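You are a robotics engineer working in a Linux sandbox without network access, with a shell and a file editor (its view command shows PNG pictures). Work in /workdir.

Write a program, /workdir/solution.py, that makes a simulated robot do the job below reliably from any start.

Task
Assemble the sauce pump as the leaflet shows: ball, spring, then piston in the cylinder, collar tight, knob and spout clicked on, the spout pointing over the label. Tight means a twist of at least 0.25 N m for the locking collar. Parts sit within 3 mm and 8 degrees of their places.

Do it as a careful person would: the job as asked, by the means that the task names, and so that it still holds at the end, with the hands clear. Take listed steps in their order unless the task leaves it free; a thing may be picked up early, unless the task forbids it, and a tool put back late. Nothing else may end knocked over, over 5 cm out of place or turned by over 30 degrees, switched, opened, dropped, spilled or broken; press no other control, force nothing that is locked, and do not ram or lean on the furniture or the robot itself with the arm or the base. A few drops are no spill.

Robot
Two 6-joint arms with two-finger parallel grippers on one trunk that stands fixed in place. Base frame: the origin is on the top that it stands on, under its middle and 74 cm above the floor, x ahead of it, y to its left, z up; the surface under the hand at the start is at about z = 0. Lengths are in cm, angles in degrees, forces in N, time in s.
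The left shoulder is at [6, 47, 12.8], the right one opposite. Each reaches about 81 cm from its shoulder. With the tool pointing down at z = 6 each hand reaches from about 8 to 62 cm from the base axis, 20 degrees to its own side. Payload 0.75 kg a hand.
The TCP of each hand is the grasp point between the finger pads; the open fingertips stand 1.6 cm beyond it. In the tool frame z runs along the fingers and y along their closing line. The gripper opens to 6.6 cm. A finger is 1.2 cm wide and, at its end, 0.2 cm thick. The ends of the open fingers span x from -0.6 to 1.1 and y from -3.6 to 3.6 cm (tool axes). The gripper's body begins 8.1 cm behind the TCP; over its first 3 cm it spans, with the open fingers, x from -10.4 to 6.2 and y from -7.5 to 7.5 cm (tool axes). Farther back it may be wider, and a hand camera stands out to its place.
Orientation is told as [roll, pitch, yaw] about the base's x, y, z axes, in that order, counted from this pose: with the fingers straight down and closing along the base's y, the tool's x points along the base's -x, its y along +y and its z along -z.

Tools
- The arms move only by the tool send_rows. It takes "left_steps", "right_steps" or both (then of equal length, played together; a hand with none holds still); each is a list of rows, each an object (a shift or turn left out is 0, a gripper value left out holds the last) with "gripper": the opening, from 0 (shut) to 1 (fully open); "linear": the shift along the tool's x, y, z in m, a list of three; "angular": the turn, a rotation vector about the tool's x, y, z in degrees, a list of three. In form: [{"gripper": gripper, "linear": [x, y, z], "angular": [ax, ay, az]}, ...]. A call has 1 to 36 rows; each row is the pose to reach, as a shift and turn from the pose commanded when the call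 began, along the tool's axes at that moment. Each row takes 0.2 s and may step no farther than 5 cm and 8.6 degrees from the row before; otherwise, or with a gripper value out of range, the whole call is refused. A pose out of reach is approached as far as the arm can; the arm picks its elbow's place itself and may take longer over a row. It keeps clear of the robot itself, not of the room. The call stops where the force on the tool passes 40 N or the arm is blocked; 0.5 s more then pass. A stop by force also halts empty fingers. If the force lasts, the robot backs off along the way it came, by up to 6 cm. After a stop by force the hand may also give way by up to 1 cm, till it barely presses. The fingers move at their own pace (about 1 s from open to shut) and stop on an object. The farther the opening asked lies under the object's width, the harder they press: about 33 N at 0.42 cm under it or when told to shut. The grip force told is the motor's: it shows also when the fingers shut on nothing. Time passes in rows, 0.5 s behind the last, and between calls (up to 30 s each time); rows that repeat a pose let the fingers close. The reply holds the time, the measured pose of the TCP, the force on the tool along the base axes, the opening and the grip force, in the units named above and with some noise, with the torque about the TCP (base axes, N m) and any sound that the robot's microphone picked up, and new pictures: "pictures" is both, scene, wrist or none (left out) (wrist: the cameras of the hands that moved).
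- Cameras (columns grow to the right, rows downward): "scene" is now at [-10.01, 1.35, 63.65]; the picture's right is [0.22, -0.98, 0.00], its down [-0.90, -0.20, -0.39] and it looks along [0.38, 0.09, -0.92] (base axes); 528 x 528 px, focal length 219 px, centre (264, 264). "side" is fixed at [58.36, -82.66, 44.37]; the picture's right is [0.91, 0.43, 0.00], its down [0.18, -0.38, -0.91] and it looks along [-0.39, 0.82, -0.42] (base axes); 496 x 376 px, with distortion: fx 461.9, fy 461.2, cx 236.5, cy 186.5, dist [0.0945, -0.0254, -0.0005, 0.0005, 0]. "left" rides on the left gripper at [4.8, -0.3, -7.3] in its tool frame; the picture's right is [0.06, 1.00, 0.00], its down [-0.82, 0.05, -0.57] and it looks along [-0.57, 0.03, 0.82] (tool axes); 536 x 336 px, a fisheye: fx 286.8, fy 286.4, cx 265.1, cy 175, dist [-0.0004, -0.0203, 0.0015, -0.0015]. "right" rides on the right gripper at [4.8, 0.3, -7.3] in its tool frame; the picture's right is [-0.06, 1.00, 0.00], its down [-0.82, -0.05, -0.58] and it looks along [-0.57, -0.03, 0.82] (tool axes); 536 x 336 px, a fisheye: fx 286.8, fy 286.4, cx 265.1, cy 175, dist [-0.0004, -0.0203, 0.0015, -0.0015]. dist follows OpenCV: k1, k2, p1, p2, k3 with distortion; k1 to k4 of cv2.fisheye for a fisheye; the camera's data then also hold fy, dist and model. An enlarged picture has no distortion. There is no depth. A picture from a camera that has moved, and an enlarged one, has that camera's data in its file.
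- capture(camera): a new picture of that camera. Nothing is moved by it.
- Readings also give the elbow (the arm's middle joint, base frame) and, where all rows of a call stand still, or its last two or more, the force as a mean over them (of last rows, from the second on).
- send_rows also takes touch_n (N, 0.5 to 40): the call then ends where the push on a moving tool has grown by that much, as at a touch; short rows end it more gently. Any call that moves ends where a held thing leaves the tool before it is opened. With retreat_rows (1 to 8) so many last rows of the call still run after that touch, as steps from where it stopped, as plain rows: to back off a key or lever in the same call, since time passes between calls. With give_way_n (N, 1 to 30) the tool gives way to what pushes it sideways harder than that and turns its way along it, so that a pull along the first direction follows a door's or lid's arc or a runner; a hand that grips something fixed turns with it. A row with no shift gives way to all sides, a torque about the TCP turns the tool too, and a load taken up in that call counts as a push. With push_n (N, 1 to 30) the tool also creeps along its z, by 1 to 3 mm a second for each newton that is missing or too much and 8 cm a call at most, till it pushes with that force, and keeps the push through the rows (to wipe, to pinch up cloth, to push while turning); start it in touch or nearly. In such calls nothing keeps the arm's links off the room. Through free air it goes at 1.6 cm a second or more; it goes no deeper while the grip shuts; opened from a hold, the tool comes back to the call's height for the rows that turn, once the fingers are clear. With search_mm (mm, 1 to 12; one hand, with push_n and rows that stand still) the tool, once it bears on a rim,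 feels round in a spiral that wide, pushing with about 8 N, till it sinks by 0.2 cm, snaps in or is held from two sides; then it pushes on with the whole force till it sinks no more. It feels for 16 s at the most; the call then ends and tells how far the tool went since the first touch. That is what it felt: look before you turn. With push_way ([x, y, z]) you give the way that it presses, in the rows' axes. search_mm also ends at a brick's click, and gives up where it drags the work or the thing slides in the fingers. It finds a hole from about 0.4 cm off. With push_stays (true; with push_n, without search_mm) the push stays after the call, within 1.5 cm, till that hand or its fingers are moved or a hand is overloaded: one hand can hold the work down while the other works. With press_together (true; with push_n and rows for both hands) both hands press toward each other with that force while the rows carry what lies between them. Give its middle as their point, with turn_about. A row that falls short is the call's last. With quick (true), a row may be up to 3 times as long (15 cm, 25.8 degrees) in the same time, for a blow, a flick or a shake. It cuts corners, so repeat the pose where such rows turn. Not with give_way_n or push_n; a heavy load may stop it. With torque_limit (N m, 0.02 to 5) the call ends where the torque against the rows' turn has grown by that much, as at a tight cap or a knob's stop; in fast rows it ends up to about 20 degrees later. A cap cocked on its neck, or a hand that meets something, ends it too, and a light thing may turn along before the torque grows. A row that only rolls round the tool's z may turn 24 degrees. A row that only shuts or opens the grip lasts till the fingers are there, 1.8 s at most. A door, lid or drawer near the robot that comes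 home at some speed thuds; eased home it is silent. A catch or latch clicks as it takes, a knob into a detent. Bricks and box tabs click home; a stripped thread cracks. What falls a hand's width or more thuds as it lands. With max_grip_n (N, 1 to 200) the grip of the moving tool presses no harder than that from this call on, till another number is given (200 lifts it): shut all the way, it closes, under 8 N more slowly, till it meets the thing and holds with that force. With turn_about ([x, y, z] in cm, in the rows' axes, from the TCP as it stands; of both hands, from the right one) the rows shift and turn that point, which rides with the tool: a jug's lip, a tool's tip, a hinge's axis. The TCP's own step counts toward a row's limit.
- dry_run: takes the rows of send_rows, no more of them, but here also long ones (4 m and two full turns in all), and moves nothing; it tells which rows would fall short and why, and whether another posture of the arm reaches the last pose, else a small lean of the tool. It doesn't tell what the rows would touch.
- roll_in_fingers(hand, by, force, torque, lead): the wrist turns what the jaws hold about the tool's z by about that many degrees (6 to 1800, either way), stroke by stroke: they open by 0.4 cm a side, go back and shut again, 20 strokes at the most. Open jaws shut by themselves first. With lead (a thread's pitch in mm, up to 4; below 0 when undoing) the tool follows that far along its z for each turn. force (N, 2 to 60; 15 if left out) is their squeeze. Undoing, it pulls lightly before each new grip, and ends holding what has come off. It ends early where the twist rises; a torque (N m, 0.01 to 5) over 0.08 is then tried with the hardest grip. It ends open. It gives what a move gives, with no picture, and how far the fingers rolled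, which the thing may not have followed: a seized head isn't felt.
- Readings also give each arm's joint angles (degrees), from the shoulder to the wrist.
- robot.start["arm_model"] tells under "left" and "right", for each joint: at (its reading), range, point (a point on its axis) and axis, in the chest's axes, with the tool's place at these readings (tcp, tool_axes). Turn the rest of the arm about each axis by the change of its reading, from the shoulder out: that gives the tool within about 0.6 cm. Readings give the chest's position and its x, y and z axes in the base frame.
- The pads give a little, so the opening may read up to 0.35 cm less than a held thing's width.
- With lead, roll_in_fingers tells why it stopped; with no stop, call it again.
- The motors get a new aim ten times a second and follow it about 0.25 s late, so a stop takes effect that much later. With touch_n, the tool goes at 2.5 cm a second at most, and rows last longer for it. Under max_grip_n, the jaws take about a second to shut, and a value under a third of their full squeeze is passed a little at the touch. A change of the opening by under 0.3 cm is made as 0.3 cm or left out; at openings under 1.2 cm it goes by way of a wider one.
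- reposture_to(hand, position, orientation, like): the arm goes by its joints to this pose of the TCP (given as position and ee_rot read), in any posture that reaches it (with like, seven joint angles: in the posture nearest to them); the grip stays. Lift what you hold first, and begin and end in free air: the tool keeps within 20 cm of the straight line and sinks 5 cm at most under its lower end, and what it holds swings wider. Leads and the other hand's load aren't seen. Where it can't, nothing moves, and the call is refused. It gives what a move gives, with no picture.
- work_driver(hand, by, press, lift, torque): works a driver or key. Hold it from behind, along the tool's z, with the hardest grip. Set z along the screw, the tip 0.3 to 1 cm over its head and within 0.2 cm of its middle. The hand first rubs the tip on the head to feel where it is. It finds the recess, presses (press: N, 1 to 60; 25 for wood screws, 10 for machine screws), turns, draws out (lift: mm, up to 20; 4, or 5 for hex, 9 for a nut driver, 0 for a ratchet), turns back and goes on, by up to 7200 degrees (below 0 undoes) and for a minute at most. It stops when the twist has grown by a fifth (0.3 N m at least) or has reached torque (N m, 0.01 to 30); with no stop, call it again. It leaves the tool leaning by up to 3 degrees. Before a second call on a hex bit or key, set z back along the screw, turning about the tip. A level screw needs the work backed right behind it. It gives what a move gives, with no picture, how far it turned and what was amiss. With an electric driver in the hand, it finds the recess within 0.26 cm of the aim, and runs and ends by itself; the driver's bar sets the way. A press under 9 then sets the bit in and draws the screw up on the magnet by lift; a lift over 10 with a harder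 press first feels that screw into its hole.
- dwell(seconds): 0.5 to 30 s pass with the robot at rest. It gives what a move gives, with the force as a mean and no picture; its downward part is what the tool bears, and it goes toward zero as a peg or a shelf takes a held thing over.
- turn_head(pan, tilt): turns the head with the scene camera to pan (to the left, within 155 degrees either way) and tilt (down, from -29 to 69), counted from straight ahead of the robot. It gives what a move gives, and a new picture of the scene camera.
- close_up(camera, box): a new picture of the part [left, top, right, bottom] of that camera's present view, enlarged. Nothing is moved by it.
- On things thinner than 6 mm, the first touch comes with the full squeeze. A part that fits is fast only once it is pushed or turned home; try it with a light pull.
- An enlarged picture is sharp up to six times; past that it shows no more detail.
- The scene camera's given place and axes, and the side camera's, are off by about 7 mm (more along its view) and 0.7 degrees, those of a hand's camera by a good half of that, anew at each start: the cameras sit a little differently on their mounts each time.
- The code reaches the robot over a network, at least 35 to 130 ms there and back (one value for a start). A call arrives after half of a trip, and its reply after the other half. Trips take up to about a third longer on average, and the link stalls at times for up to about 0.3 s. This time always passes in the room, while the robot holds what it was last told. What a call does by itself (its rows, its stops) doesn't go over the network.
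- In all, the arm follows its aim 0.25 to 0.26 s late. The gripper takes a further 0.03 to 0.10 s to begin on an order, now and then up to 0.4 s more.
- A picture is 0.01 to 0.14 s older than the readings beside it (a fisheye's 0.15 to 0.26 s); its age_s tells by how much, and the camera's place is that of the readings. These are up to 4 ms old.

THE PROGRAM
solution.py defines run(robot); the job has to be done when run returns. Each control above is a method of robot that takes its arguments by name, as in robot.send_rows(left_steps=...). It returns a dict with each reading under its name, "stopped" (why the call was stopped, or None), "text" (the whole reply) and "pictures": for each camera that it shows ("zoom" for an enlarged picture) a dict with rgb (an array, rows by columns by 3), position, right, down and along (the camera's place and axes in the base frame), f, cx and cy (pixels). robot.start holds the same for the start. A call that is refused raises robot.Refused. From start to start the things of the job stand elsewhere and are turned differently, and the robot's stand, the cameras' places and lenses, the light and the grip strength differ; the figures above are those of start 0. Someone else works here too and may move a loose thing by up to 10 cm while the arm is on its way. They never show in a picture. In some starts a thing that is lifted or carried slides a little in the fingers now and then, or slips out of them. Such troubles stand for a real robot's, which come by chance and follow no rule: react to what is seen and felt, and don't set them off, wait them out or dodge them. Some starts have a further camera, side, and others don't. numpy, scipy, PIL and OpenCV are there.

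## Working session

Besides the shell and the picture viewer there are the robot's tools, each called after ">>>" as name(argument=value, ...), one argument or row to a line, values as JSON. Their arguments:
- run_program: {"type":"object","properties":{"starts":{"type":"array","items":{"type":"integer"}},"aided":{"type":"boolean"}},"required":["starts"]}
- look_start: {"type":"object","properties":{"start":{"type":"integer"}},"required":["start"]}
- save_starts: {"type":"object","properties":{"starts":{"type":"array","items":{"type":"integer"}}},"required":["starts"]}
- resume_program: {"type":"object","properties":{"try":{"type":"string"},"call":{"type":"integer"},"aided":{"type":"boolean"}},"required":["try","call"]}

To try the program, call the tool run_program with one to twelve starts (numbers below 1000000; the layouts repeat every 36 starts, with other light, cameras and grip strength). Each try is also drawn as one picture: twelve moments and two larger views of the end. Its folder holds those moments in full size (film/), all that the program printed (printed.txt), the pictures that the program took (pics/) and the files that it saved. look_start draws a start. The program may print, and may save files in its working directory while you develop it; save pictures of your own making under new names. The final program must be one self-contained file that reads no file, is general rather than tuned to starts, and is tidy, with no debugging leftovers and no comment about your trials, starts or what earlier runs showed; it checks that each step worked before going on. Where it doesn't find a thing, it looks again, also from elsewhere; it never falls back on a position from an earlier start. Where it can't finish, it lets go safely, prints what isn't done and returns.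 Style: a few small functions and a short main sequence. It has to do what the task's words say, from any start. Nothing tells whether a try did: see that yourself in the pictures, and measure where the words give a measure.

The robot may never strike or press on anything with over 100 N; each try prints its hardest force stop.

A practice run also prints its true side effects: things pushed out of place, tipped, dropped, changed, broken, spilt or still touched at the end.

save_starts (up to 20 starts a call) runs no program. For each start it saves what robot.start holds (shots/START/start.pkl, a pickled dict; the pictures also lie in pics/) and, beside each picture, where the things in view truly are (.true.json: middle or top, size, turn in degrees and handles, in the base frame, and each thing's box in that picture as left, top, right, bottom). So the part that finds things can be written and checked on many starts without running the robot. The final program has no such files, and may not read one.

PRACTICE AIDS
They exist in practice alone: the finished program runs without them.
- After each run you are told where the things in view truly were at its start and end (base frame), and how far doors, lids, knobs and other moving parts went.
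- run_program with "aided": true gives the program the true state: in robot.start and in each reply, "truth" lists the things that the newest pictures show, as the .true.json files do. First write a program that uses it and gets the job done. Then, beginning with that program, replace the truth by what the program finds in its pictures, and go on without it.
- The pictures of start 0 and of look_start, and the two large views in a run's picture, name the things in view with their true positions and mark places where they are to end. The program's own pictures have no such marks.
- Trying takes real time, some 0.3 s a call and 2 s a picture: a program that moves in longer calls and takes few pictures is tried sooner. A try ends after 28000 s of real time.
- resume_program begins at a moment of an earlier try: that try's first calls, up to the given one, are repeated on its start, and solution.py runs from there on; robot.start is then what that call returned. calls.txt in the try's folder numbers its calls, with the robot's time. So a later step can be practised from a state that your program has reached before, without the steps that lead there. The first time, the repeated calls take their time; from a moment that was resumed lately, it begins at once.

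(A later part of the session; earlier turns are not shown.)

```bash
cd /workdir && cat src/00_head.py src/10_shapes.py src/15_models.py
```

```text
"""Assemble the sauce pump: jar, lid, cylinder, ball, spring, piston, collar, knob, spout.

Every part has an edge model that is fitted to the pictures of the head and hand cameras.  The fit tells
where the part is, where the hand truly is and how the part sits in the fingers.  Lengths are in cm.
"""
import itertools

import cv2
import numpy as np
from scipy.linalg import block_diag
from scipy.spatial import ConvexHull, cKDTree
from scipy.spatial.transform import Rotation

# ---------------------------------------------------------------- frames

UP = np.array([0.0, 0.0, 1.0])
AXES = np.vstack([np.eye(3), -np.eye(3)])
TOOL_DOWN = np.diag([-1.0, 1.0, -1.0])


def unit(v):
    v = np.asarray(v, float)
    return v / (np.linalg.norm(v, axis=-1, keepdims=True) + 1e-12)


def turn(x=0.0, y=0.0, z=0.0):
    """Rotation matrix of a rotation vector in degrees."""
    return Rotation.from_rotvec([x, y, z], degrees=True).as_matrix()


def turn_of(R):
    return Rotation.from_matrix(R).as_rotvec(degrees=True)


def about(axis, degrees):
    """Poses turned about one of the three axes, one for each angle."""
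    a, (i, j) = np.radians(degrees), ((axis + 1) % 3, (axis + 2) % 3)
    T = np.tile(np.eye(4), (*np.shape(a), 1, 1))
    T[..., i, i], T[..., i, j], T[..., j, i], T[..., j, j] = np.cos(a), -np.sin(a), np.sin(a), np.cos(a)
    return T


def frame(p=(0, 0, 0), R=None):
    T = np.eye(4)
    T[:3, 3] = p
    if R is not None:
        T[:3, :3] = R
    return T


def inv(T):
    return frame(-T[:3, :3].T @ T[:3, 3], T[:3, :3].T)


def apply(T, P):
    return np.asarray(P, float) @ T[:3, :3].T + T[:3, 3]


def nudged(T, d):
    """T shifted by d[:3] and turned about its own origin by d[3:] (base axes, degrees)."""
    return frame(T[:3, 3] + d[:3], turn(*d[3:]) @ T[:3, :3])


def offset(A, B):
    """The nudge that takes A to B."""
    return np.r_[B[:3, 3] - A[:3, 3], turn_of(B[:3, :3] @ A[:3, :3].T)]


def between(A, B, shift, degrees):
    """Poses from A on to B, in steps no longer than these."""
    d = offset(A, B)
    count = int(max(np.linalg.norm(d[:3]) / shift, np.linalg.norm(d[3:]) / degrees)) + 1
    return np.array([nudged(A, d * (k + 1) / count) for k in range(count)])


def raised(T, dz):
    return frame(dz * UP) @ T


def yaw_of(T):
    return np.degrees(np.arctan2(T[1, 0], T[0, 0]))


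def angle(a, b):
    return np.degrees(np.arccos(np.clip(unit(a) @ unit(b), -1, 1)))


def wrap(a, period=360):
    return (a + period / 2) % period - period / 2


# ---------------------------------------------------------------- shapes


class Lathe:
    """An (r, z) profile swept round a vertical axis, or round a rectangle of half sides `core`.

    `rims` are the profile's points that show as edges; `plain` tells whether its colour can be relied on.
    """
    CELL = 0.02

    def __init__(self, profile, at=(0, 0), core=(0, 0), rims=None, plain=True):
        self.profile, self.at, self.core = np.array(profile, float), np.r_[at, 0.0], np.r_[core, 0.0]
        self.plain = plain
        self.rims = [i for i in (range(len(profile)) if rims is None else rims) if profile[i][0] > 0]
        self.low = self.profile.min(0) - 0.1
        cells = np.rint((self.profile - self.low) / self.CELL).astype(np.int32)
        grid = cv2.fillPoly(np.zeros(cells.max(0)[::-1] + 5, np.uint8), [cells], 1)
        if self.profile[:, 0].min() == 0:
            grid[:, :5] = grid[:, 6:7]
        self.grid = cv2.erode(grid, np.ones((3, 3), np.uint8)).astype(bool)
        half = self.core + np.array([1, 1, 0]) * self.profile[:, 0].max()
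        self.box = self.at + np.array([-half + self.profile[:, 1].min() * UP, half + self.profile[:, 1].max() * UP])

    def ring(self, r, z, count):
        """Points evenly spread round the shape at one profile point, with their outward directions."""
        a = np.radians(np.concatenate([np.linspace(q, q + 90, 31) for q in range(0, 360, 90)] + [[360]]))
        corner = np.repeat([[1, 1, 0], [-1, 1, 0], [-1, -1, 0], [1, -1, 0], [1, 1, 0]], 31, 0)[:len(a)]
        P = self.at + corner * self.core + np.c_[r * np.cos(a), r * np.sin(a), np.full(len(a), z)]
        run = np.r_[0, np.cumsum(np.linalg.norm(np.diff(P, axis=0), axis=1) + 1e-9)]
        s = (np.arange(count) + 0.5) * run[-1] / count
        a = np.interp(s, run, a)
        return np.column_stack([np.interp(s, run, c) for c in P.T]), np.c_[np.cos(a), np.sin(a), 0 * a]

    def edges(self, eye, step):
        """Points and directions of the rims, and of the walls' outlines as seen from `eye`."""
        for r, z in self.profile[self.rims]:
            P, out = self.ring(r, z, max(12, int((2 * np.pi * r + 4 * self.core.sum()) / step)))
            yield P, np.cross(UP, out)
        for (r, z), (r2, z2) in zip(self.profile, self.profile[1:]):
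            if z2 - z < 0.35 or min(r, r2) == 0:
                continue
            P, out = self.ring(r, z, 360)
            facing = np.sum((out * (z2 - z) - UP * (r2 - r)) * (eye - P), 1) > 0
            share = (np.arange(n := max(2, int((z2 - z) / step))) + 0.5)[:, None] / n
            for i in np.flatnonzero(facing != np.roll(facing, 1)):
                along = out[i] * (r2 - r) + UP * (z2 - z)
                yield P[i] + share * along, np.tile(unit(along), (n, 1))

    def skin(self):
        """Points on the surface that span the shape."""
        return np.vstack([self.ring(r, z, 12 + int(4 * r + 3 * self.core.sum()))[0] for r, z in self.profile if r > 0])

    def inside(self):
        """Points that lie well within the shape's outline from any side."""
        heights = np.linspace(*self.box[:, 2], 7)[1:-1] if len(self.rims) > 1 else self.profile[self.rims, 1]
        radii = [max(self.profile[self.profile[:, 1] >= z - 0.01, 0].max() - 1, 0) for z in heights]
        return np.vstack([self.ring(r, z, self.plain * 30 // len(heights))[0] for r, z in zip(radii, heights)])

    def radius(self, P):
        return np.linalg.norm(np.maximum(np.abs(P[:, :2] - self.at[:2]) - self.core[:2], 0), axis=1)

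    def holds(self, P):
        i = np.clip(np.rint((np.c_[self.radius(P) + 0.004, P[:, 2]] - self.low) / self.CELL), 0, np.array(self.grid.shape[::-1]) - 1)
        return self.grid[i[:, 1].astype(int), i[:, 0].astype(int)]

    def gap(self, P):
        beside, beyond = self.radius(P) - self.profile[:, 0].max(), np.maximum(self.box[0, 2] - P[:, 2], P[:, 2] - self.box[1, 2])
        return np.where((beside > 0) & (beyond > 0), np.hypot(beside, beyond), np.maximum(beside, beyond))


class Tube:
    """A round tube along a path."""

    def __init__(self, path, radius):
        path = np.array(path, float)
        self.run = np.r_[0, np.cumsum(np.linalg.norm(np.diff(path, axis=0), axis=1))]
        self.path, self.radius = path, radius
        self.box = np.array([path.min(0) - radius, path.max(0) + radius])
        self.tree = cKDTree(self.points(0.05))

    def points(self, step):
        return np.column_stack([np.interp(np.arange(step / 2, self.run[-1], step), self.run, c) for c in self.path.T])

    def edges(self, eye, step):
        P = self.points(step)
        along = unit(np.gradient(P, axis=0))
        side = np.cross(along, unit(eye - P))
        keep = np.linalg.norm(side, axis=1) > 0.4
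        for sign in (1, -1):
            yield (P + sign * self.radius * unit(side))[keep], along[keep]
        k, a = np.linalg.norm(side, axis=1).argmin(), np.linspace(-1, 1, 15)[:, None]
        bend = np.cross(np.gradient(along, axis=0)[k], unit(eye - P[k]))
        if not keep[k] and np.linalg.norm(bend) > 0.2 * step:
            out = np.cos(a) * np.cross(unit(bend), unit(eye - P[k])) + np.sin(a) * unit(bend)
            yield P[k] + self.radius * out, np.cross(unit(eye - P[k]), out)

    def skin(self):
        return (self.points(0.4)[:, None] + self.radius * AXES).reshape(-1, 3)

    def inside(self):
        return self.points(0.25)

    def holds(self, P):
        return np.isfinite(self.tree.query(P, distance_upper_bound=0.9 * self.radius)[0])

    def gap(self, P):
        return self.tree.query(P, distance_upper_bound=6)[0] - self.radius


class Ball:
    """A ball that stands on the origin."""

    def __init__(self, radius):
        self.radius, self.box = radius, radius * np.array([[-1, -1, 0], [1, 1, 2]])

    def edges(self, eye, step):
        way = eye - self.radius * UP
        lean, first = self.radius / np.linalg.norm(way), unit(np.cross(way, [1, 0.01, 0]))
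        a = np.arange(0, 2 * np.pi, step / self.radius / 2)[:, None]
        out = np.cos(a) * first + np.sin(a) * np.cross(unit(way), first)
        yield self.radius * (UP + lean * unit(way) + np.sqrt(1 - lean ** 2) * out), np.cross(unit(way), out)

    def skin(self):
        return self.radius * (UP + AXES)

    def inside(self):
        return self.radius * (UP + 0.4 * AXES)

    def holds(self, P):
        return self.gap(P) < -0.04

    def gap(self, P):
        return np.linalg.norm(P - self.radius * UP, axis=1) - self.radius


class Block:
    """The convex hull of some corners, with the edges `lines` (pairs of corners) to fit."""

    def __init__(self, corners, lines=()):
        self.corners, self.lines = np.array(corners, float), lines
        self.planes = np.unique(ConvexHull(self.corners).equations.round(5), axis=0)
        self.box = np.array([self.corners.min(0), self.corners.max(0)])

    def edges(self, eye, step):
        for i, j in self.lines:
            along = self.corners[j] - self.corners[i]
            share = (np.arange(n := max(3, int(np.linalg.norm(along) / step))) + 0.5)[:, None] / n
            yield self.corners[i] + share * along, np.tile(unit(along), (n, 1))

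    def skin(self):
        return self.corners

    def inside(self):
        return np.vstack([self.corners + share * (self.corners.mean(0) - self.corners) for share in (0.15, 0.5)])

    def holds(self, P):
        return self.gap(P) < -0.02

    def gap(self, P):
        return (P @ self.planes[:, :3].T + self.planes[:, 3]).max(1)


def hides(solid, P, eye, step=0.08):
    """Which of the points P the solid hides from `eye` (all in the solid's frame)."""
    way = unit(eye - P) + 1e-9
    a, b = (solid.box[0] - P) / way, (solid.box[1] - P) / way
    near = np.maximum(np.minimum(a, b).max(1), 0.05)
    far = np.minimum(np.maximum(a, b).min(1), np.linalg.norm(eye - P, axis=1))
    step = max(step, np.ptp(solid.box, axis=0).min() / 100)
    counts = np.maximum(np.ceil((far - near) / step), 0).astype(int)
    ray = np.repeat(np.arange(len(P)), counts)
    depth = near[ray] + step * (np.arange(len(ray)) - np.repeat(np.cumsum(counts) - counts, counts))
    hidden = np.zeros(len(P), bool)
    hidden[ray[solid.holds(P[ray] + depth[:, None] * way[ray])]] = True
    return hidden


# ---------------------------------------------------------------- the parts (origin at the foot, label toward -y)


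def bent(corners, cut):
    """A path through the corners, with each bend rounded off."""
    c, t = np.array(corners, float), np.linspace(0, 1, 9)[:, None]
    bends = [b + cut * ((1 - t) ** 2 * unit(a - b) + t ** 2 * unit(d - b)) for a, b, d in zip(c, c[1:], c[2:])]
    return np.vstack([c[:1], *bends, c[-1:]])


def box(xs, ys, zs, lines=()):
    return Block(list(itertools.product(xs, ys, zs)), lines)


def drum(radius, height):
    return Lathe([(0, 0), (radius, 0), (radius, height), (0, height)])


FINGER = np.array([[0.7, 0, 1.6], [0.7, 0.16, 1.6], [-0.3, 0, 1.6], [1.49, 2.01, -2.5], [-2.5, 0.6, -4.5], [-0.3, 0.16, 1.6],
                   [2.6, 0.3, -2.7], [2.0, 2.2, -2.7], [-2.5, 2.2, -4.5], [2.6, 0.6, -5.0], [2.6, 2.6, -5.0]])


def fingers(opening):
    """The fingers and their carriages, in the tool's frame."""
    return [solid for side in (1, -1) for solid in (Block((FINGER + [0, opening / 2, 0]) * [1, side, 1]),
                                                    box((-3, 2.2), side * (opening / 2 + np.array([0.4, 3.8])), (-8, -3.4)))]


def finger_edges(opening):
    """The edges of the fingers that the hand's camera sees against the background."""
    return [Block((FINGER[:5] + [0, opening / 2, 0]) * [1, side, 1], [(1, 3), (0, 2), (2, 4)]) for side in (1, -1)]


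PALM = Block([(x, y, z) for x, wide in ((-10.6, 3.6), (-3.2, 7.7), (3.2, 7.7), (6.4, 2)) for y in (-wide, wide) for z in (-8, -16)])
RULING = [(x, s) for x in (-21, -10.05, 0, 10.05, 21) for s in (0, 29.7)] + [(x, s) for s in (0, 9.5, 18.25, 29.7) for x in (-21, 21)]
CORE = (3.35, 5.15)
NECK, PORT, DIMPLE = (0, 1.8), (0, -3.6), (0.5, 0, 2)
MODELS = {
    "stand": [Lathe([(0, 0), (2.05, 0), (2.05, 8.5), (1.9, 8.5), (1.75, 8.33), (1.75, 1.5), (0, 1.5)], core=CORE, rims=[2, 4])],
    "jar": [Lathe([(0, 0), (1.4, 0), (1.65, 0.43), (1.65, 8.6), (1.5, 8.6), (1.35, 8.45), (1.35, 0.3), (0, 0.3)], core=CORE, rims=[2, 3, 5])],
    "lid": [Lathe([(0, 0), (1.1, 0), (1.3, 0.6), (1.85, 0.6), (1.85, 0.88), (0, 0.88)], core=CORE, rims=[4]),
            Lathe([(1.56, 0.88), (1.87, 0.88), (1.87, 3.0), (1.8, 3.1), (1.66, 3.1), (1.56, 3.0)], at=NECK, rims=[1, 5], plain=False),
            Lathe([(0.59, 0.88), (0.99, 0.88), (0.99, 1.9), (0.69, 1.9), (0.59, 1.8)], at=PORT, rims=[1, 4], plain=False)],
    "cylinder": [Lathe([(0, 0), (1.25, 0), (1.42, 0.15), (1.42, 9.62), (1.8, 9.62), (1.8, 10.8), (1.26, 10.8), (1.11, 10.64), (1.11, 1), (0, 1)],
                       rims=[2, 4, 5, 6, 7])],
    "piston": [Lathe([(0, 0), (0.9, 0), (1.05, 0.2), (1.05, 0.78), (1.05, 1.06), (1.05, 1.75), (0, 1.8)], rims=[2, 3, 4, 5]),
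               Lathe([(0, 1.7), (0.49, 1.8), (0.49, 7.64), (0.38, 7.8), (0, 7.8)], rims=[2, 3], plain=False)],
    "spring": [Lathe([(0.82, 0.15), (0.99, 0.15), (0.99, 4.65), (0.82, 4.65)], rims=[1, 2, 3])],
    "collar": [Lathe([(2.0, 0), (2.5, 0), (2.5, 2.58), (2.31, 2.8), (0.56, 2.8), (0.56, 2.4), (2.0, 2.4)], rims=[1, 2, 3, 4])],
    "knob": [Lathe([(0, 0), (1.0, 0), (1.0, 1.3), (2.0, 1.3), (2.0, 2.3), (1.6, 2.7), (0, 2.7)], rims=[1, 3, 4, 5])],
    "ball": [Ball(0.8)],
    "spout": [Lathe([(0, 0), (0.43, 0), (0.55, 0.14), (0.55, 1.2), (0.94, 1.2), (0.94, 2.76), (0.8, 2.9), (0.56, 2.9), (0, 2.9)], rims=[2, 4, 5, 7]),
              Tube(bent([(0, 0, 2.9), (0, 0, 5.9), (0, -5.98, 5.9), (0, -6.16, 4.27)], 1.4), 0.54)],
    "label": [box((-3, 3), (-7.25, -7.2), (2.85, 6.85), [(0, 1), (1, 5), (5, 4), (4, 0)])],
    "leaflet": [Block([(x, 0.473 * s - 9.65, 0.881 * s + 0.2) for x, s in RULING] + [(-21, 9.65, 0), (21, 9.65, 0)], np.arange(18).reshape(9, 2))],
    "screws": [box((x - 0.6, x + 0.6), (-0.6, 0.6), (0.6, 1)) for x in (-11.2, 20.1)],
    "rack": [box((16, 17.2), (-4.6, -3.8), (0, 6.6)), box((16, 17.2), (-3.8, -2.5), (0, 2.2)), box((-12.4, 21.3), (-1.1, 1.1), (0, 0.9)),
             box((-9.95, 18.85), (-2.5, 2.5), (0, 2.2), [(1, 3), (3, 7), (7, 5), (5, 1), (0, 2), (2, 6), (6, 4), (4, 0)])]
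    + [Lathe([(r, 2.2), (r + 0.02, 2.2), (r + 0.02, 2.18)], at=(x, 0), rims=[0], plain=False) for x, r in ((-5.5, 1.46), (5.6, 1.09), (11.05, 1.11), (16.6, 0.6))],
}
```

```bash
cd /workdir && cat src/20_fit.py src/30_arm.py
```

```text
# ---------------------------------------------------------------- fitting models to pictures


class Body:
    """Solids at a pose.  `spread` is the covariance of a nudge of it; None holds it fixed to its parent."""

    def __init__(self, name, solids, T, spread=None, parent=None, step=0.25):
        self.name, self.solids, self.local, self.parent = name, solids, T, parent
        self.spread, self.step = spread, step
        self.match, self.seen, self.score, self.snapped = 0.0, 0, 0.0, False

    @property
    def T(self):
        return self.local if self.parent is None else self.parent.T @ self.local

    @T.setter
    def T(self, T):
        self.local = T if self.parent is None else inv(self.parent.T) @ T

    @property
    def p(self):
        return self.T[:3, 3]

    def chain(self):
        return ([] if self.spread is None else [self]) + ([] if self.parent is None else self.parent.chain())

    @property
    def middle(self):
        own = np.vstack([solid.box for solid in self.solids])
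        return apply(self.T, (own.min(0) + own.max(0)) / 2)

    def corners(self):
        return apply(self.T, [c for solid in self.solids for c in itertools.product(*solid.box.T)])

    def hull(self):
        """Some points all over the body, in its own frame."""
        return np.vstack([solid.skin() for solid in self.solids])

    def gap(self, P):
        local = apply(inv(self.T), P)
        return np.min([solid.gap(local) for solid in self.solids], 0)

    def outline(self, eye, others=(), step=None):
        """Points and directions (base frame) of the edges that can be seen from `eye`."""
        T = self.T
        found = [np.zeros((2, 0, 3))] + [e for solid in self.solids for e in solid.edges(apply(inv(T), eye), step or self.step)]
        P, along = apply(T, np.vstack([e[0] for e in found])), np.vstack([e[1] for e in found]) @ T[:3, :3].T
        keep = in_sight(P, eye, dict.fromkeys([self, *others]))
        return P[keep], along[keep]


def in_sight(P, eye, bodies):
    """The indices of the points that none of the bodies hides from `eye`.  A camera sees out of the solid that houses it."""
    keep = np.arange(len(P))
    for body in bodies:
        back = inv(body.T)
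        for solid in body.solids:
            if not solid.holds(apply(back, eye[None]))[0]:
                keep = keep[~hides(solid, apply(back, P[keep]), apply(back, eye))]
    return keep


def spread(shift, tilt, R=None):
    """Covariance of a nudge from its standard deviations along and about the axes R."""
    axes = np.kron(np.eye(2), np.eye(3) if R is None else R)
    return axes @ np.diag(np.r_[np.broadcast_to(shift, 3), np.broadcast_to(tilt, 3)] ** 2 + 1e-8) @ axes.T


class View:
    """A picture.  Its camera rides on the body `mount`, at the pose `local`."""

    def __init__(self, picture, mount, local):
        self.picture, self.mount, self.local = picture, mount, local
        self.rgb = picture["rgb"]
        smooth = cv2.GaussianBlur(self.rgb.astype(np.float32), (0, 0), 0.8)
        self.smooth = 2.5 * smooth - 1.5 * smooth.mean(2, keepdims=True)
        self.size = np.array(self.rgb.shape[1::-1])

    @property
    def T(self):
        return self.mount.T @ self.local

    @property
    def eye(self):
        return self.T[:3, 3]

    def project(self, P):
        pic, Q = self.picture, apply(inv(self.T), P)
        xy = Q[..., :2] / np.maximum(Q[..., 2:], 1e-3)
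        if pic.get("model") == "fisheye":
            r = np.linalg.norm(xy, axis=-1, keepdims=True) + 1e-9
            t = np.arctan(r)
            xy = xy * t * (1 + sum(k * t ** (2 * i + 2) for i, k in enumerate(pic["dist"]))) / r
        return xy * [pic["f"], pic.get("fy", pic["f"])] + [pic["cx"] - 0.5, pic["cy"] - 0.5]

    def within(self, uv, margin=3):
        return np.all((uv > margin) & (uv < self.size - 1 - margin), -1)

    def colours(self, uv):
        flat = uv.reshape(len(uv), -1, 2).astype(np.float32)
        return cv2.remap(self.smooth, flat, None, cv2.INTER_LINEAR, borderMode=cv2.BORDER_REPLICATE).reshape(*uv.shape[:-1], 3)

    def trace(self, body, others=(), step=None):
        """The body's visible edge points, their pixels and their normals in the picture."""
        P, along = body.outline(self.eye, others, step)
        uv = self.project(P)
        way = unit(self.project(P + 0.01 * along) - uv)
        keep = self.within(uv)
        return P[keep], uv[keep], (way[:, ::-1] * [1, -1])[keep]

    def edges_near(self, uv, normal, reach, count=4):
        """Offsets along the normals (pixels) and strengths (0 to 1) of the strongest edges near each point."""
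        steps = np.arange(-max(reach, 12) - 2, max(reach, 12) + 3.0)
        side = normal[:, ::-1] * [1, -1]
        grid = uv[:, None, None] + steps[:, None, None] * normal[:, None, None] + np.arange(-3, 4, 1.5)[:, None] * side[:, None, None]
        colour = self.colours(grid).mean(2)
        slope = np.linalg.norm(colour[:, 2:] - colour[:, :-2], axis=2) / (colour[:, 1:-1].mean(2) + 60) * 100
        before, mid, after = slope[:, :-2], slope[:, 1:-1], slope[:, 2:]
        floor = max(4 * np.percentile(slope, 30), 3.5)
        strength = np.where((mid >= before) & (mid > after) & (np.abs(steps[2:-2]) <= reach), mid ** 2 / (mid ** 2 + floor ** 2), 0)
        green = colour @ [-0.5, 1, -0.5]
        strength *= 0.75 + 0.25 * np.minimum(np.abs(green[:, 4:] - green[:, :-4]) / (0.4 * np.ptp(green, axis=1, keepdims=True) + 4), 1)
        place = steps[2:-2] + np.clip(0.5 * (before - after) / np.minimum(before - 2 * mid + after, -1e-6), -1, 1)
        best = np.argsort(-strength, 1)[:, :count]
        return np.take_along_axis(place, best, 1), np.take_along_axis(strength, best, 1)


def free_nodes(views, bodies):
    return list(dict.fromkeys(node for b in [v.mount for v in views] + list(bodies) for node in b.chain()[::-1]))


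def nudge_all(free, d):
    for k, node in reversed(list(enumerate(free))):
        node.T = nudged(node.T, d[6 * k:6 * k + 6])


def motion(view, body, others, free, step=None):
    """The body's edge pixels and normals, the pixels per cm, and how these pixels move with a nudge of the
    free bodies and with a slight distortion of the model."""
    P, uv, normal = view.trace(body, others, step)
    slope = np.column_stack([np.sum((view.project(P + 0.01 * e) - uv) * normal, 1) for e in np.eye(3)]) / 0.01
    J = np.zeros((len(P), 6 * len(free)))
    for sign, chain in ((1, body.chain()), (-1, view.mount.chain())):
        for node in chain:
            k = 6 * free.index(node)
            J[:, k:k + 6] += sign * np.c_[slope, np.radians(np.cross(P - node.p, slope))]
    corners = body.corners()
    out = 2 * (P - corners.mean(0)) / np.ptp(corners, axis=0)
    return uv, normal, np.linalg.norm(slope, axis=1, keepdims=True), J, (slope[:, :, None] * out[:, None]).reshape(-1, 9)


def linearise(views, bodies, others, free, reach):
    """For all edge points: how they move with the free bodies and with distortions, and where edges lie near them (cm)."""
    found = []
    for k, (view, (owner, body)) in enumerate(itertools.product(views, enumerate(bodies))):
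        uv, normal, scale, J, warp = motion(view, body, [*bodies, *others], free)
        if len(uv) > 3:
            place, strength = view.edges_near(uv, normal, int(np.clip(reach * np.median(scale), 3, 40)), 5)
            warp = np.kron(np.eye(len(views) * len(bodies))[k], warp * np.hypot(0.022, 0.6 / scale))
            found.append((J / scale, warp / scale, place / scale, strength, np.hypot(0.45 / scale[:, 0], 0.015), np.full(len(uv), owner)))
    return [np.concatenate(column) for column in zip(*found)]


def fit(views, bodies, others=(), reach=0.6, moved=0):
    """Moves the bodies, and the mounts of the cameras, till the models' edges lie on those in the pictures.

    `moved` tells how far they have been nudged off their likeliest poses already.  Sets each body's `match` (the share
    of its visible edges that was found) and `seen` (their number), and returns the covariance of the free bodies' nudges.
    """
    free = free_nodes(views, bodies)
    prior = block_diag(*[np.linalg.inv(node.spread) for node in free])
    moved, rng = moved + np.zeros(len(prior)), np.random.default_rng(0)
    cover = np.linalg.inv(prior)
    for body in bodies:
        body.match, body.seen = 0.0, 0
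    for width, starts, haze in ((reach, 48, 0.3), (0.3, 96, 0.13), (0.25, 96, 0.13), (0.12, 1, 0.15)):
        terms = linearise(views, bodies, others, free, width)
        if not terms:
            break
        J, warp, place, strength, noise, owner = terms
        if starts == 1:
            J, moved = np.hstack([J, warp]), np.r_[moved, np.zeros(warp.shape[1])]
            prior = block_diag(prior, np.eye(warp.shape[1]))
        wide = np.linalg.inv(prior + J.T @ J / len(J) * len(prior) / (0.5 * width) ** 2)
        d = rng.standard_normal((starts, len(prior))) @ np.linalg.cholesky(wide).T
        d[0] = 0
        for blur in width * haze * np.array([1, 0.7, 0.45, 0.25, 0.1, 0, 0]):
            sigma = np.hypot(noise, blur)
            miss = place - (d @ J.T)[:, :, None]
            like = strength * np.exp(-0.5 * (miss / (1.5 * sigma[:, None])) ** 2)
            weight = like / (like.sum(2, keepdims=True) + 0.15) / (8 * sigma[:, None] ** 2)
            H = (J.T * weight.sum(2)[:, None]) @ J + prior
            d += np.linalg.solve(H, ((weight * miss).sum(2) @ J - (d + moved) @ prior)[..., None])[..., 0]
        best = np.argmax(like.max(2).sum(1) / 4 - 0.5 * np.sum((d + moved) @ prior * (d + moved), 1))
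        nudge_all(free, d[best])
        moved, cover = moved + d[best], np.linalg.inv(H[best])
        for k, body in enumerate(bodies):
            body.seen = int(np.sum(owner == k))
            body.match = float(like[best].max(1)[owner == k].sum() / max(body.seen, 1))
    return cover


def edge_maps(view, shrink):
    """How strong an edge lies at each pixel of the shrunk picture, for eight directions of its normal."""
    small = cv2.resize(view.smooth, None, fx=1 / shrink, fy=1 / shrink, interpolation=cv2.INTER_AREA)
    level = (small.mean(2, keepdims=True) + 60) / 25
    gx, gy = cv2.Sobel(small, -1, 1, 0) / level, cv2.Sobel(small, -1, 0, 1) / level
    xx, xy, yy = (cv2.GaussianBlur(np.sum(a * b, 2), (0, 0), 0.7) for a, b in ((gx, gx), (gx, gy), (gy, gy)))
    floor = max(16 * np.percentile(xx + yy, 30), 25)
    maps = []
    for a in np.arange(8) * np.pi / 4:
        across = np.maximum((xx - yy) * np.cos(a) + 2 * xy * np.sin(a) - 0.4 * (xx + yy), 0)
        maps.append((across / (across + floor)).astype(np.float32))
    return maps


def shift_scores(maps, shrink, uv, normal, radius):
    """Mean edge strength under the points, for every shift of them by up to `radius` shrunk pixels."""
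    bins = np.rint(np.arctan2(normal[:, 1], normal[:, 0]) * 8 / np.pi).astype(int) % 8
    cells = np.rint((uv + 0.5) / shrink - 0.5).astype(int)
    total, (rows, columns) = np.zeros((2 * radius + 1,) * 2, np.float32), maps[0].shape
    for b, (u, v) in zip(bins.tolist(), cells.tolist()):
        left, top, right, bottom = max(u - radius, 0), max(v - radius, 0), min(u + radius + 1, columns), min(v + radius + 1, rows)
        if left < right and top < bottom:
            total[top - v + radius:bottom - v + radius, left - u + radius:right - u + radius] += maps[b][top:bottom, left:right]
    return total / max(len(uv), 1)


def slide(view, bodies, others=()):
    """Brings the bodies roughly onto their edges, by the likeliest nudge that shifts and rolls them in the picture."""
    free = free_nodes([view], bodies)
    uv, normal, scale, J, _ = (np.vstack(c) for c in zip(*[motion(view, b, [*bodies, *others], free) for b in bodies]))
    if len(uv) < 12:
        return
    arms, cover = uv - uv.mean(0), block_diag(*[node.spread for node in free])
    plain = np.c_[normal, np.radians(arms[:, 0] * normal[:, 1] - arms[:, 1] * normal[:, 0])]
    A = np.linalg.solve(plain.T @ plain + 0.1 * np.eye(3), plain.T @ J)
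    doubt = A @ cover @ A.T + 0.01 * np.eye(3)
    shrink = max(1, int(round(0.1 * np.median(scale) + 0.02 * arms.std(0).max())))
    maps, cells = edge_maps(view, shrink), int(3 * np.sqrt(doubt.diagonal()[:2].max()) / shrink) + 1
    v, u = (np.indices((2 * cells + 1,) * 2) - cells) * shrink
    count, best = int(min(np.sqrt(doubt[2, 2]), 8)), (-1, None)
    for roll in 2.5 * np.arange(-count, count + 1):
        R, moves = turn(z=roll)[:2, :2], np.stack([u, v, roll + 0 * u], -1).reshape(-1, 3)
        scores = shift_scores(maps, shrink, arms @ R.T + uv.mean(0), normal @ R.T, cells).ravel()
        scores -= 0.006 * np.sum(moves @ np.linalg.inv(doubt) * moves, 1)
        best = max(best, (scores.max(), moves[scores.argmax()]), key=lambda pair: pair[0])
    nudge_all(free, cover @ A.T @ np.linalg.solve(doubt, best[1]))

# ---------------------------------------------------------------- the arms


class Trouble(Exception):
    """A step did not go as planned."""


def camera_pose(picture):
    u, _, vt = np.linalg.svd(np.column_stack([picture["right"], picture["down"], picture["along"]]))
    return frame(picture["position"], u @ vt)


def enlarged(robot, camera, wide, P):
    """A new picture of the camera with the field `wide`, enlarged as far as the points P allow."""
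    uv = np.clip(wide.project(P), 0, wide.size)
    half = max(np.ptp(uv, axis=0).max() / 2 + 5, 45)
    if 2 * half > 0.9 * wide.size.min():
        return robot.capture(camera=camera)["pictures"][camera]
    middle = np.clip((uv.min(0) + uv.max(0)) / 2, half, wide.size - half)
    return robot.close_up(camera=camera, box=[int(v) for v in (*middle - half, *middle + half)])["pictures"]["zoom"]


def balls(xs, ys, zs, radius):
    return np.array([(*p, radius) for p in itertools.product(xs, ys, zs)])


BULK = np.vstack([balls((-1.5, 1.5), np.linspace(-6, 6, 7), [-9.6], 1.7), balls([4.8], [0], (-7.6, -9.5), 1.6),
                  balls((-8.2, -5.2), (-1.2, 1.2), (-10.4, -13.5), 2.4), balls([0], [0], (-12, -16, -20), 4)])


def carried(T, P):
    """The points P as carried by each of the poses T."""
    return P[:, :3] @ T[:, :3, :3].transpose(0, 2, 1) + T[:, None, :3, 3]


def hand_balls(opening):
    """Balls (x, y, z, radius) that fill out the hand, in the tool's frame."""
    one = np.vstack([balls(np.linspace(a + r, b - r, n), [opening / 2 + r], [z], r) for z, a, b, r, n in (
        (1.5, -0.3, 0.7, 0.1, 3), (0.8, -0.6, 1.1, 0.25, 3), (0, -0.9, 1.4, 0.45, 3), (-1.2, -1.4, 2, 0.75, 3),
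        (-2.8, -2, 2.6, 1.15, 3), (-4.6, -2.6, 2.6, 1.3, 3), (-6.6, -2.8, 2.8, 1.6, 2))])
    return np.vstack([one, one * [1, -1, 1, 1], BULK])


class Arm:
    """One arm.  Joints: waist, upper arm from the vertical, elbow, and the wrist's roll, pitch and roll.

    The true hand lies off the read one.  `error` holds what the pictures have taught about that: the joints'
    offsets, their sag under gravity, a shift of the shoulder, and offsets that only hold near the present posture.
    """
    SLACK = np.array([0.3, 0.65, 0.75, 0.25, 0.45, 0.3])
    LOCAL = np.array([0.15, 0.25, 0.3, 0.6, 0.6, 0.5])

    def __init__(self, robot, name):
        self.robot, self.name, self.side = robot, name, 1 if name == "left" else -1
        model = robot.start["arm_model"][name]
        corners = np.array([model["point"][i] for i in (1, 3, 5)] + [model["tcp"]])
        self.shoulder, self.links = corners[0] + robot.start["chest position"], np.linalg.norm(np.diff(corners, axis=0), axis=1)
        self.limits = np.array([sorted((-75 * self.side, 63 * self.side)), (-46, 79), (21, 158), (-125, 125), (18, 123), (-171, 171)])
        self.base = Body("base", [drum(11, 11.5)], frame(self.shoulder * [1, 1, 0]))
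        self.error, self.cover = np.zeros(19), np.diag(np.r_[1, 1, 1, 2.5, 2.5, 2.5, 0.7, 0.7, 0.7, 0.7, 1.3, 1.3, 0.6, self.LOCAL] ** 2)
        self.hand, self.load, self.lag, self.q = Body("hand", [], np.eye(4), step=0.15), None, np.zeros(6), None
        self.held_width, self.opening, self.ready = 0.0, 0.0, False
        self.note(robot.start)
        self.lens = robot.start["pictures"][name]
        self.mount, self.lens_shift = inv(self.read) @ camera_pose(self.lens), np.zeros(3)

    # Kinematics, for one pose or for many.

    def chain(self, q):
        """The poses of the elbow, the wrist and the tool."""
        q = np.moveaxis(q, -1, 0)
        elbow = frame(self.shoulder) @ about(2, q[0]) @ about(1, q[1]) @ frame(self.links[0] * UP)
        wrist = elbow @ about(1, q[2]) @ frame(self.links[1] * UP)
        return elbow, wrist, wrist @ about(2, q[3]) @ about(1, q[4]) @ about(2, q[5]) @ frame(self.links[2] * UP)

    def joints(self, T):
        a, b, c = self.links
        x, y, z = np.moveaxis(T[..., :3, 3] - c * T[..., :3, 2] - self.shoulder, -1, 0)
        d = np.sqrt(x * x + y * y + z * z)
        waist, lift, bend = np.degrees([np.arctan2(y, x), np.arccos(z / d) - np.arccos(np.clip((d * d + a * a - b * b) / (2 * a * d), -1, 1)),
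                                        np.arccos(np.clip((d * d - a * a - b * b) / (2 * a * b), -1, 1))])
        R = about(1, -lift - bend) @ about(2, -waist) @ T
        wrist = np.degrees([np.arctan2(R[..., 1, 2], R[..., 0, 2]), np.arccos(np.clip(R[..., 2, 2], -1, 1)), np.arctan2(R[..., 2, 1], -R[..., 2, 0])])
        return np.stack([waist, lift, bend, *wrist], -1)

    @staticmethod
    def weights(q):
        """How hard gravity pulls at each joint, in units of its own."""
        lift, fore, roll, pitch = np.radians([q[..., 1], q[..., 1] + q[..., 2], q[..., 3], q[..., 4]])
        return np.stack([0 * lift, np.sin(lift) + 0.6 * np.sin(fore), np.sin(fore), -np.sin(fore) * np.sin(roll) * np.sin(pitch),
                         np.sin(fore) * np.cos(roll) * np.cos(pitch) + np.cos(fore) * np.sin(pitch), 0 * lift], -1)

    def offsets(self, q, error):
        return error[:6] + error[13:] + self.weights(q) * np.r_[0, error[6:10], 0]

    def true(self, q, error=None):
        """Where the hand truly is at these readings."""
        error = self.error if error is None else error
        return frame(error[10:13]) @ self.chain(q + self.offsets(q, error))[2]

    def aim(self, T):
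        """The readings at which the hand truly is at T."""
        q = self.joints(frame(-self.error[10:13]) @ T)
        return q - self.offsets(q - self.offsets(q, self.error), self.error)

    def strain(self, T):
        """How near T takes the joints to their limits; infinite where it is out of reach."""
        q = self.aim(T)
        room = np.minimum(q - self.limits[:, 0], self.limits[:, 1] - q)
        return np.where(room.min(-1) > 0, np.sum(3 * np.exp(-np.abs(room) / [2, 5, 10, 25, 6, 25]), -1), np.inf)

    def room(self, T, things, opening=None, loaded=False, floor=0.0):
        """The least gap between the arm, with the hand at each of the poses T, and the table, its own base or the things."""
        filling = hand_balls(self.width if opening is None else opening)
        if loaded and self.load:
            P = apply(self.load.local, self.load.hull())
            filling = np.vstack([filling, np.c_[P, np.zeros(len(P))]])
        elbow, wrist = (link[:, None, :3, 3] for link in self.chain(self.joints(T))[:2])
        P = np.concatenate([carried(T, filling), elbow + np.linspace(0, 0.85, 6)[:, None] * (wrist - elbow)], 1).reshape(-1, 3)
        gap = np.min([P[:, 2] - floor] + [body.gap(P) for body in (*things, self.base) if body is not self.load], 0)
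        return (gap.reshape(len(T), -1) - np.r_[filling[:, 3], np.full(6, 4)]).min(1)

    def bulk(self):
        """The arm as something that stands in the way."""
        joints = apply(inv(self.hand.T), [self.shoulder] + [T[:3, 3] for T in self.chain(self.q)[:2]])
        return Body("arm", [*fingers(self.width), PALM, Tube(joints, 4.5)], np.eye(4), parent=self.hand)

    # Learning from pictures.

    def slopes(self):
        T = self.true(self.q)
        return np.column_stack([offset(T, self.true(self.q, self.error + 0.01 * e)) / 0.01 for e in np.eye(len(self.error))])

    def doubt(self):
        J = self.slopes()
        return J @ self.cover @ J.T + spread(0.003, 0.003)

    def learn(self, cover):
        """Takes over the hand's fitted pose, which is known to within `cover`."""
        before = self.doubt()
        gain = self.cover @ self.slopes().T @ np.linalg.inv(before)
        self.cover = self.cover - gain @ (before - cover) @ gain.T
        for _ in range(3):
            self.error = self.error + gain @ offset(self.true(self.q), self.hand.T)
        self.hand.T, self.base.T = self.true(self.q), frame((self.shoulder + self.error[10:13]) * [1, 1, 0])

    def wide(self):
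        """The camera's whole field, to foresee what a picture would show."""
        return View(self.lens, self.hand, frame(self.lens_shift) @ self.mount)

    def view(self, P):
        """A new picture of the hand's camera that takes in the points P."""
        picture = enlarged(self.robot, self.name, self.wide(), P)
        camera, R = camera_pose(picture), self.read[:3, :3]
        self.place(frame(camera[:3, 3] - R @ self.mount[:3, 3], R))
        return View(picture, self.hand, frame(self.lens_shift) @ inv(self.read) @ camera)

    # Moving.

    def place(self, read):
        q = self.joints(read)
        if self.q is not None:
            moved = np.abs(q - self.q)
            keep = np.r_[np.ones(13), np.exp(-(moved + 0.4 * moved[:5].max()) / 40)]
            self.error = keep * self.error
            self.cover = self.cover * np.outer(keep, keep) + np.diag(np.r_[np.zeros(13), self.LOCAL ** 2] * (1 - keep ** 2))
        self.read, self.q = read, q
        self.hand.T = self.true(q)

    def note(self, reply):
        R = Rotation.from_euler("xyz", reply[self.name + "_ee_rot"], degrees=True).as_matrix() @ TOOL_DOWN
        self.width, self.borne = reply[self.name + "_width"], reply[self.name + "_ft_force"][2]
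        if self.load:
            heard = str(reply.get("heard"))
            self.load.snapped = "snap" in heard or self.load.snapped and "pop" not in heard
        self.hand.solids = fingers(self.width)
        self.place(frame(reply[self.name + "_position"], R))
        return reply

    def rows(self, rows, **options):
        try:
            return self.note(self.robot.send_rows(**{self.name + "_steps": rows}, **options))
        except self.robot.Refused as refusal:
            raise Trouble(f"the {self.name} arm refused to move: {refusal}") from None

    def send(self, path):
        """Sends the joints along `path`.  Friction holds each of them till its command leads it by half its slack."""
        lag, steps = self.lag, [np.eye(4)]
        for before, q in zip([self.q, *path], path):
            half = (self.SLACK + np.abs(self.weights(q)) * [0, 1.3, 0, 0, 0, 0]) / 2
            lag = np.where(np.abs(q - before) > 0.08, np.sign(q - before) * half, lag)
            steps += list(between(steps[-1], inv(self.read) @ self.chain(q + lag - self.lag)[2], 4.8, 8.4))
        reply = self.rows([{"linear": (T[:3, 3] / 100).tolist(), "angular": turn_of(T[:3, :3]).tolist()} for T in steps[1:]])
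        self.lag = np.clip(lag + 0.55 * (path[-1] - self.q), -half, half)
        return reply

    def follow(self, path):
        while len(path):
            stopped = self.send(path[:14])["stopped"]
            if stopped:
                raise Trouble(f"the {self.name} arm was stopped: {stopped}")
            path = path[14:]

    def line(self, T):
        """The joints' path for a straight move of the hand."""
        path = self.aim(between(self.hand.T, T, 1.5, 4))
        if np.any(path < self.limits[:, 0] - 3) or np.any(path > self.limits[:, 1] + 3):
            raise Trouble(f"the {self.name} arm does not reach that far")
        return path

    def move(self, T, within=0.4, tries=3, tip=(0, 0, 0)):
        """Moves straight to T, and corrects till the point `tip` of the hand is that near its place."""
        for _ in range(tries):
            miss = apply(T, tip) - apply(self.hand.T, tip)
            if np.linalg.norm(miss * [1, 1, 0.5]) < within and np.linalg.norm(offset(self.hand.T, T)[3:]) < max(1.5, 3 * within):
                return
            self.follow(self.line(T))

    def swing(self, *corners):
        """The joints' path through the corners, in steps that one row may take."""
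        path = []
        for a, b in zip(corners, corners[1:]):
            count = int(np.abs(b - a) @ [1.9, 1.9, 1.5, 0.9, 0.9, 0.7] / 6.5) + 1
            path += [a + (b - a) * (k + 1) / count for k in range(count) if np.any(a != b)]

    def travel(self, T, things, within):
        """Goes to T by the joints, lifting the arm on the way as far as the things call for."""
        goal, lift = self.aim(T), np.array([0, -9.0, 0, 0, 0, 0])
        lifts = [np.outer(pair, lift) for pair in sorted(itertools.product(range(6), repeat=2), key=lambda pair: sum(pair) + 0.5 * max(pair))]
        detours = np.random.default_rng(0).normal(2 * lift, 12, (300, 2, 6))
        for clearance, (up, down) in (*itertools.product((3, 1.5), lifts), *itertools.product((1.5,), detours)):
            path = self.swing(self.q, *np.clip([self.q + up, goal + down], *(self.limits + [-3, 3]).T), goal)
            poses = self.true(np.vstack([self.q, path]))
            room, places = self.room(poses, things, loaded=True), poses[:, :3, 3]
            need = np.minimum(*[room[end] + 0.3 * np.linalg.norm(places - places[end], axis=1) for end in (0, -1)])
            if np.all(room > np.minimum(need, clearance) - 0.3):
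                self.follow(path)
                return self.move(T, within)
        raise Trouble(f"the {self.name} arm finds no free way")

    def grip(self, opening, force=200):
        self.rows([{"gripper": float(np.clip(opening / 6.6, 0, 1))}], max_grip_n=force)
        return self.width

    def press(self, force, count=8, **options):
        """Pushes straight down, with some newtons more than `force`."""
        return self.rows([{"linear": [0, 0, 0]}] * count, push_n=force, push_way=(-self.hand.T[2, :3]).tolist(), **options)

    def roll(self, by, step, **options):
        """Rolls the hand about its own axis."""
        return self.rows([{"angular": [0, 0, a]} for a in np.linspace(0, by, int(abs(by) / step) + 2)[1:]], **options)
```

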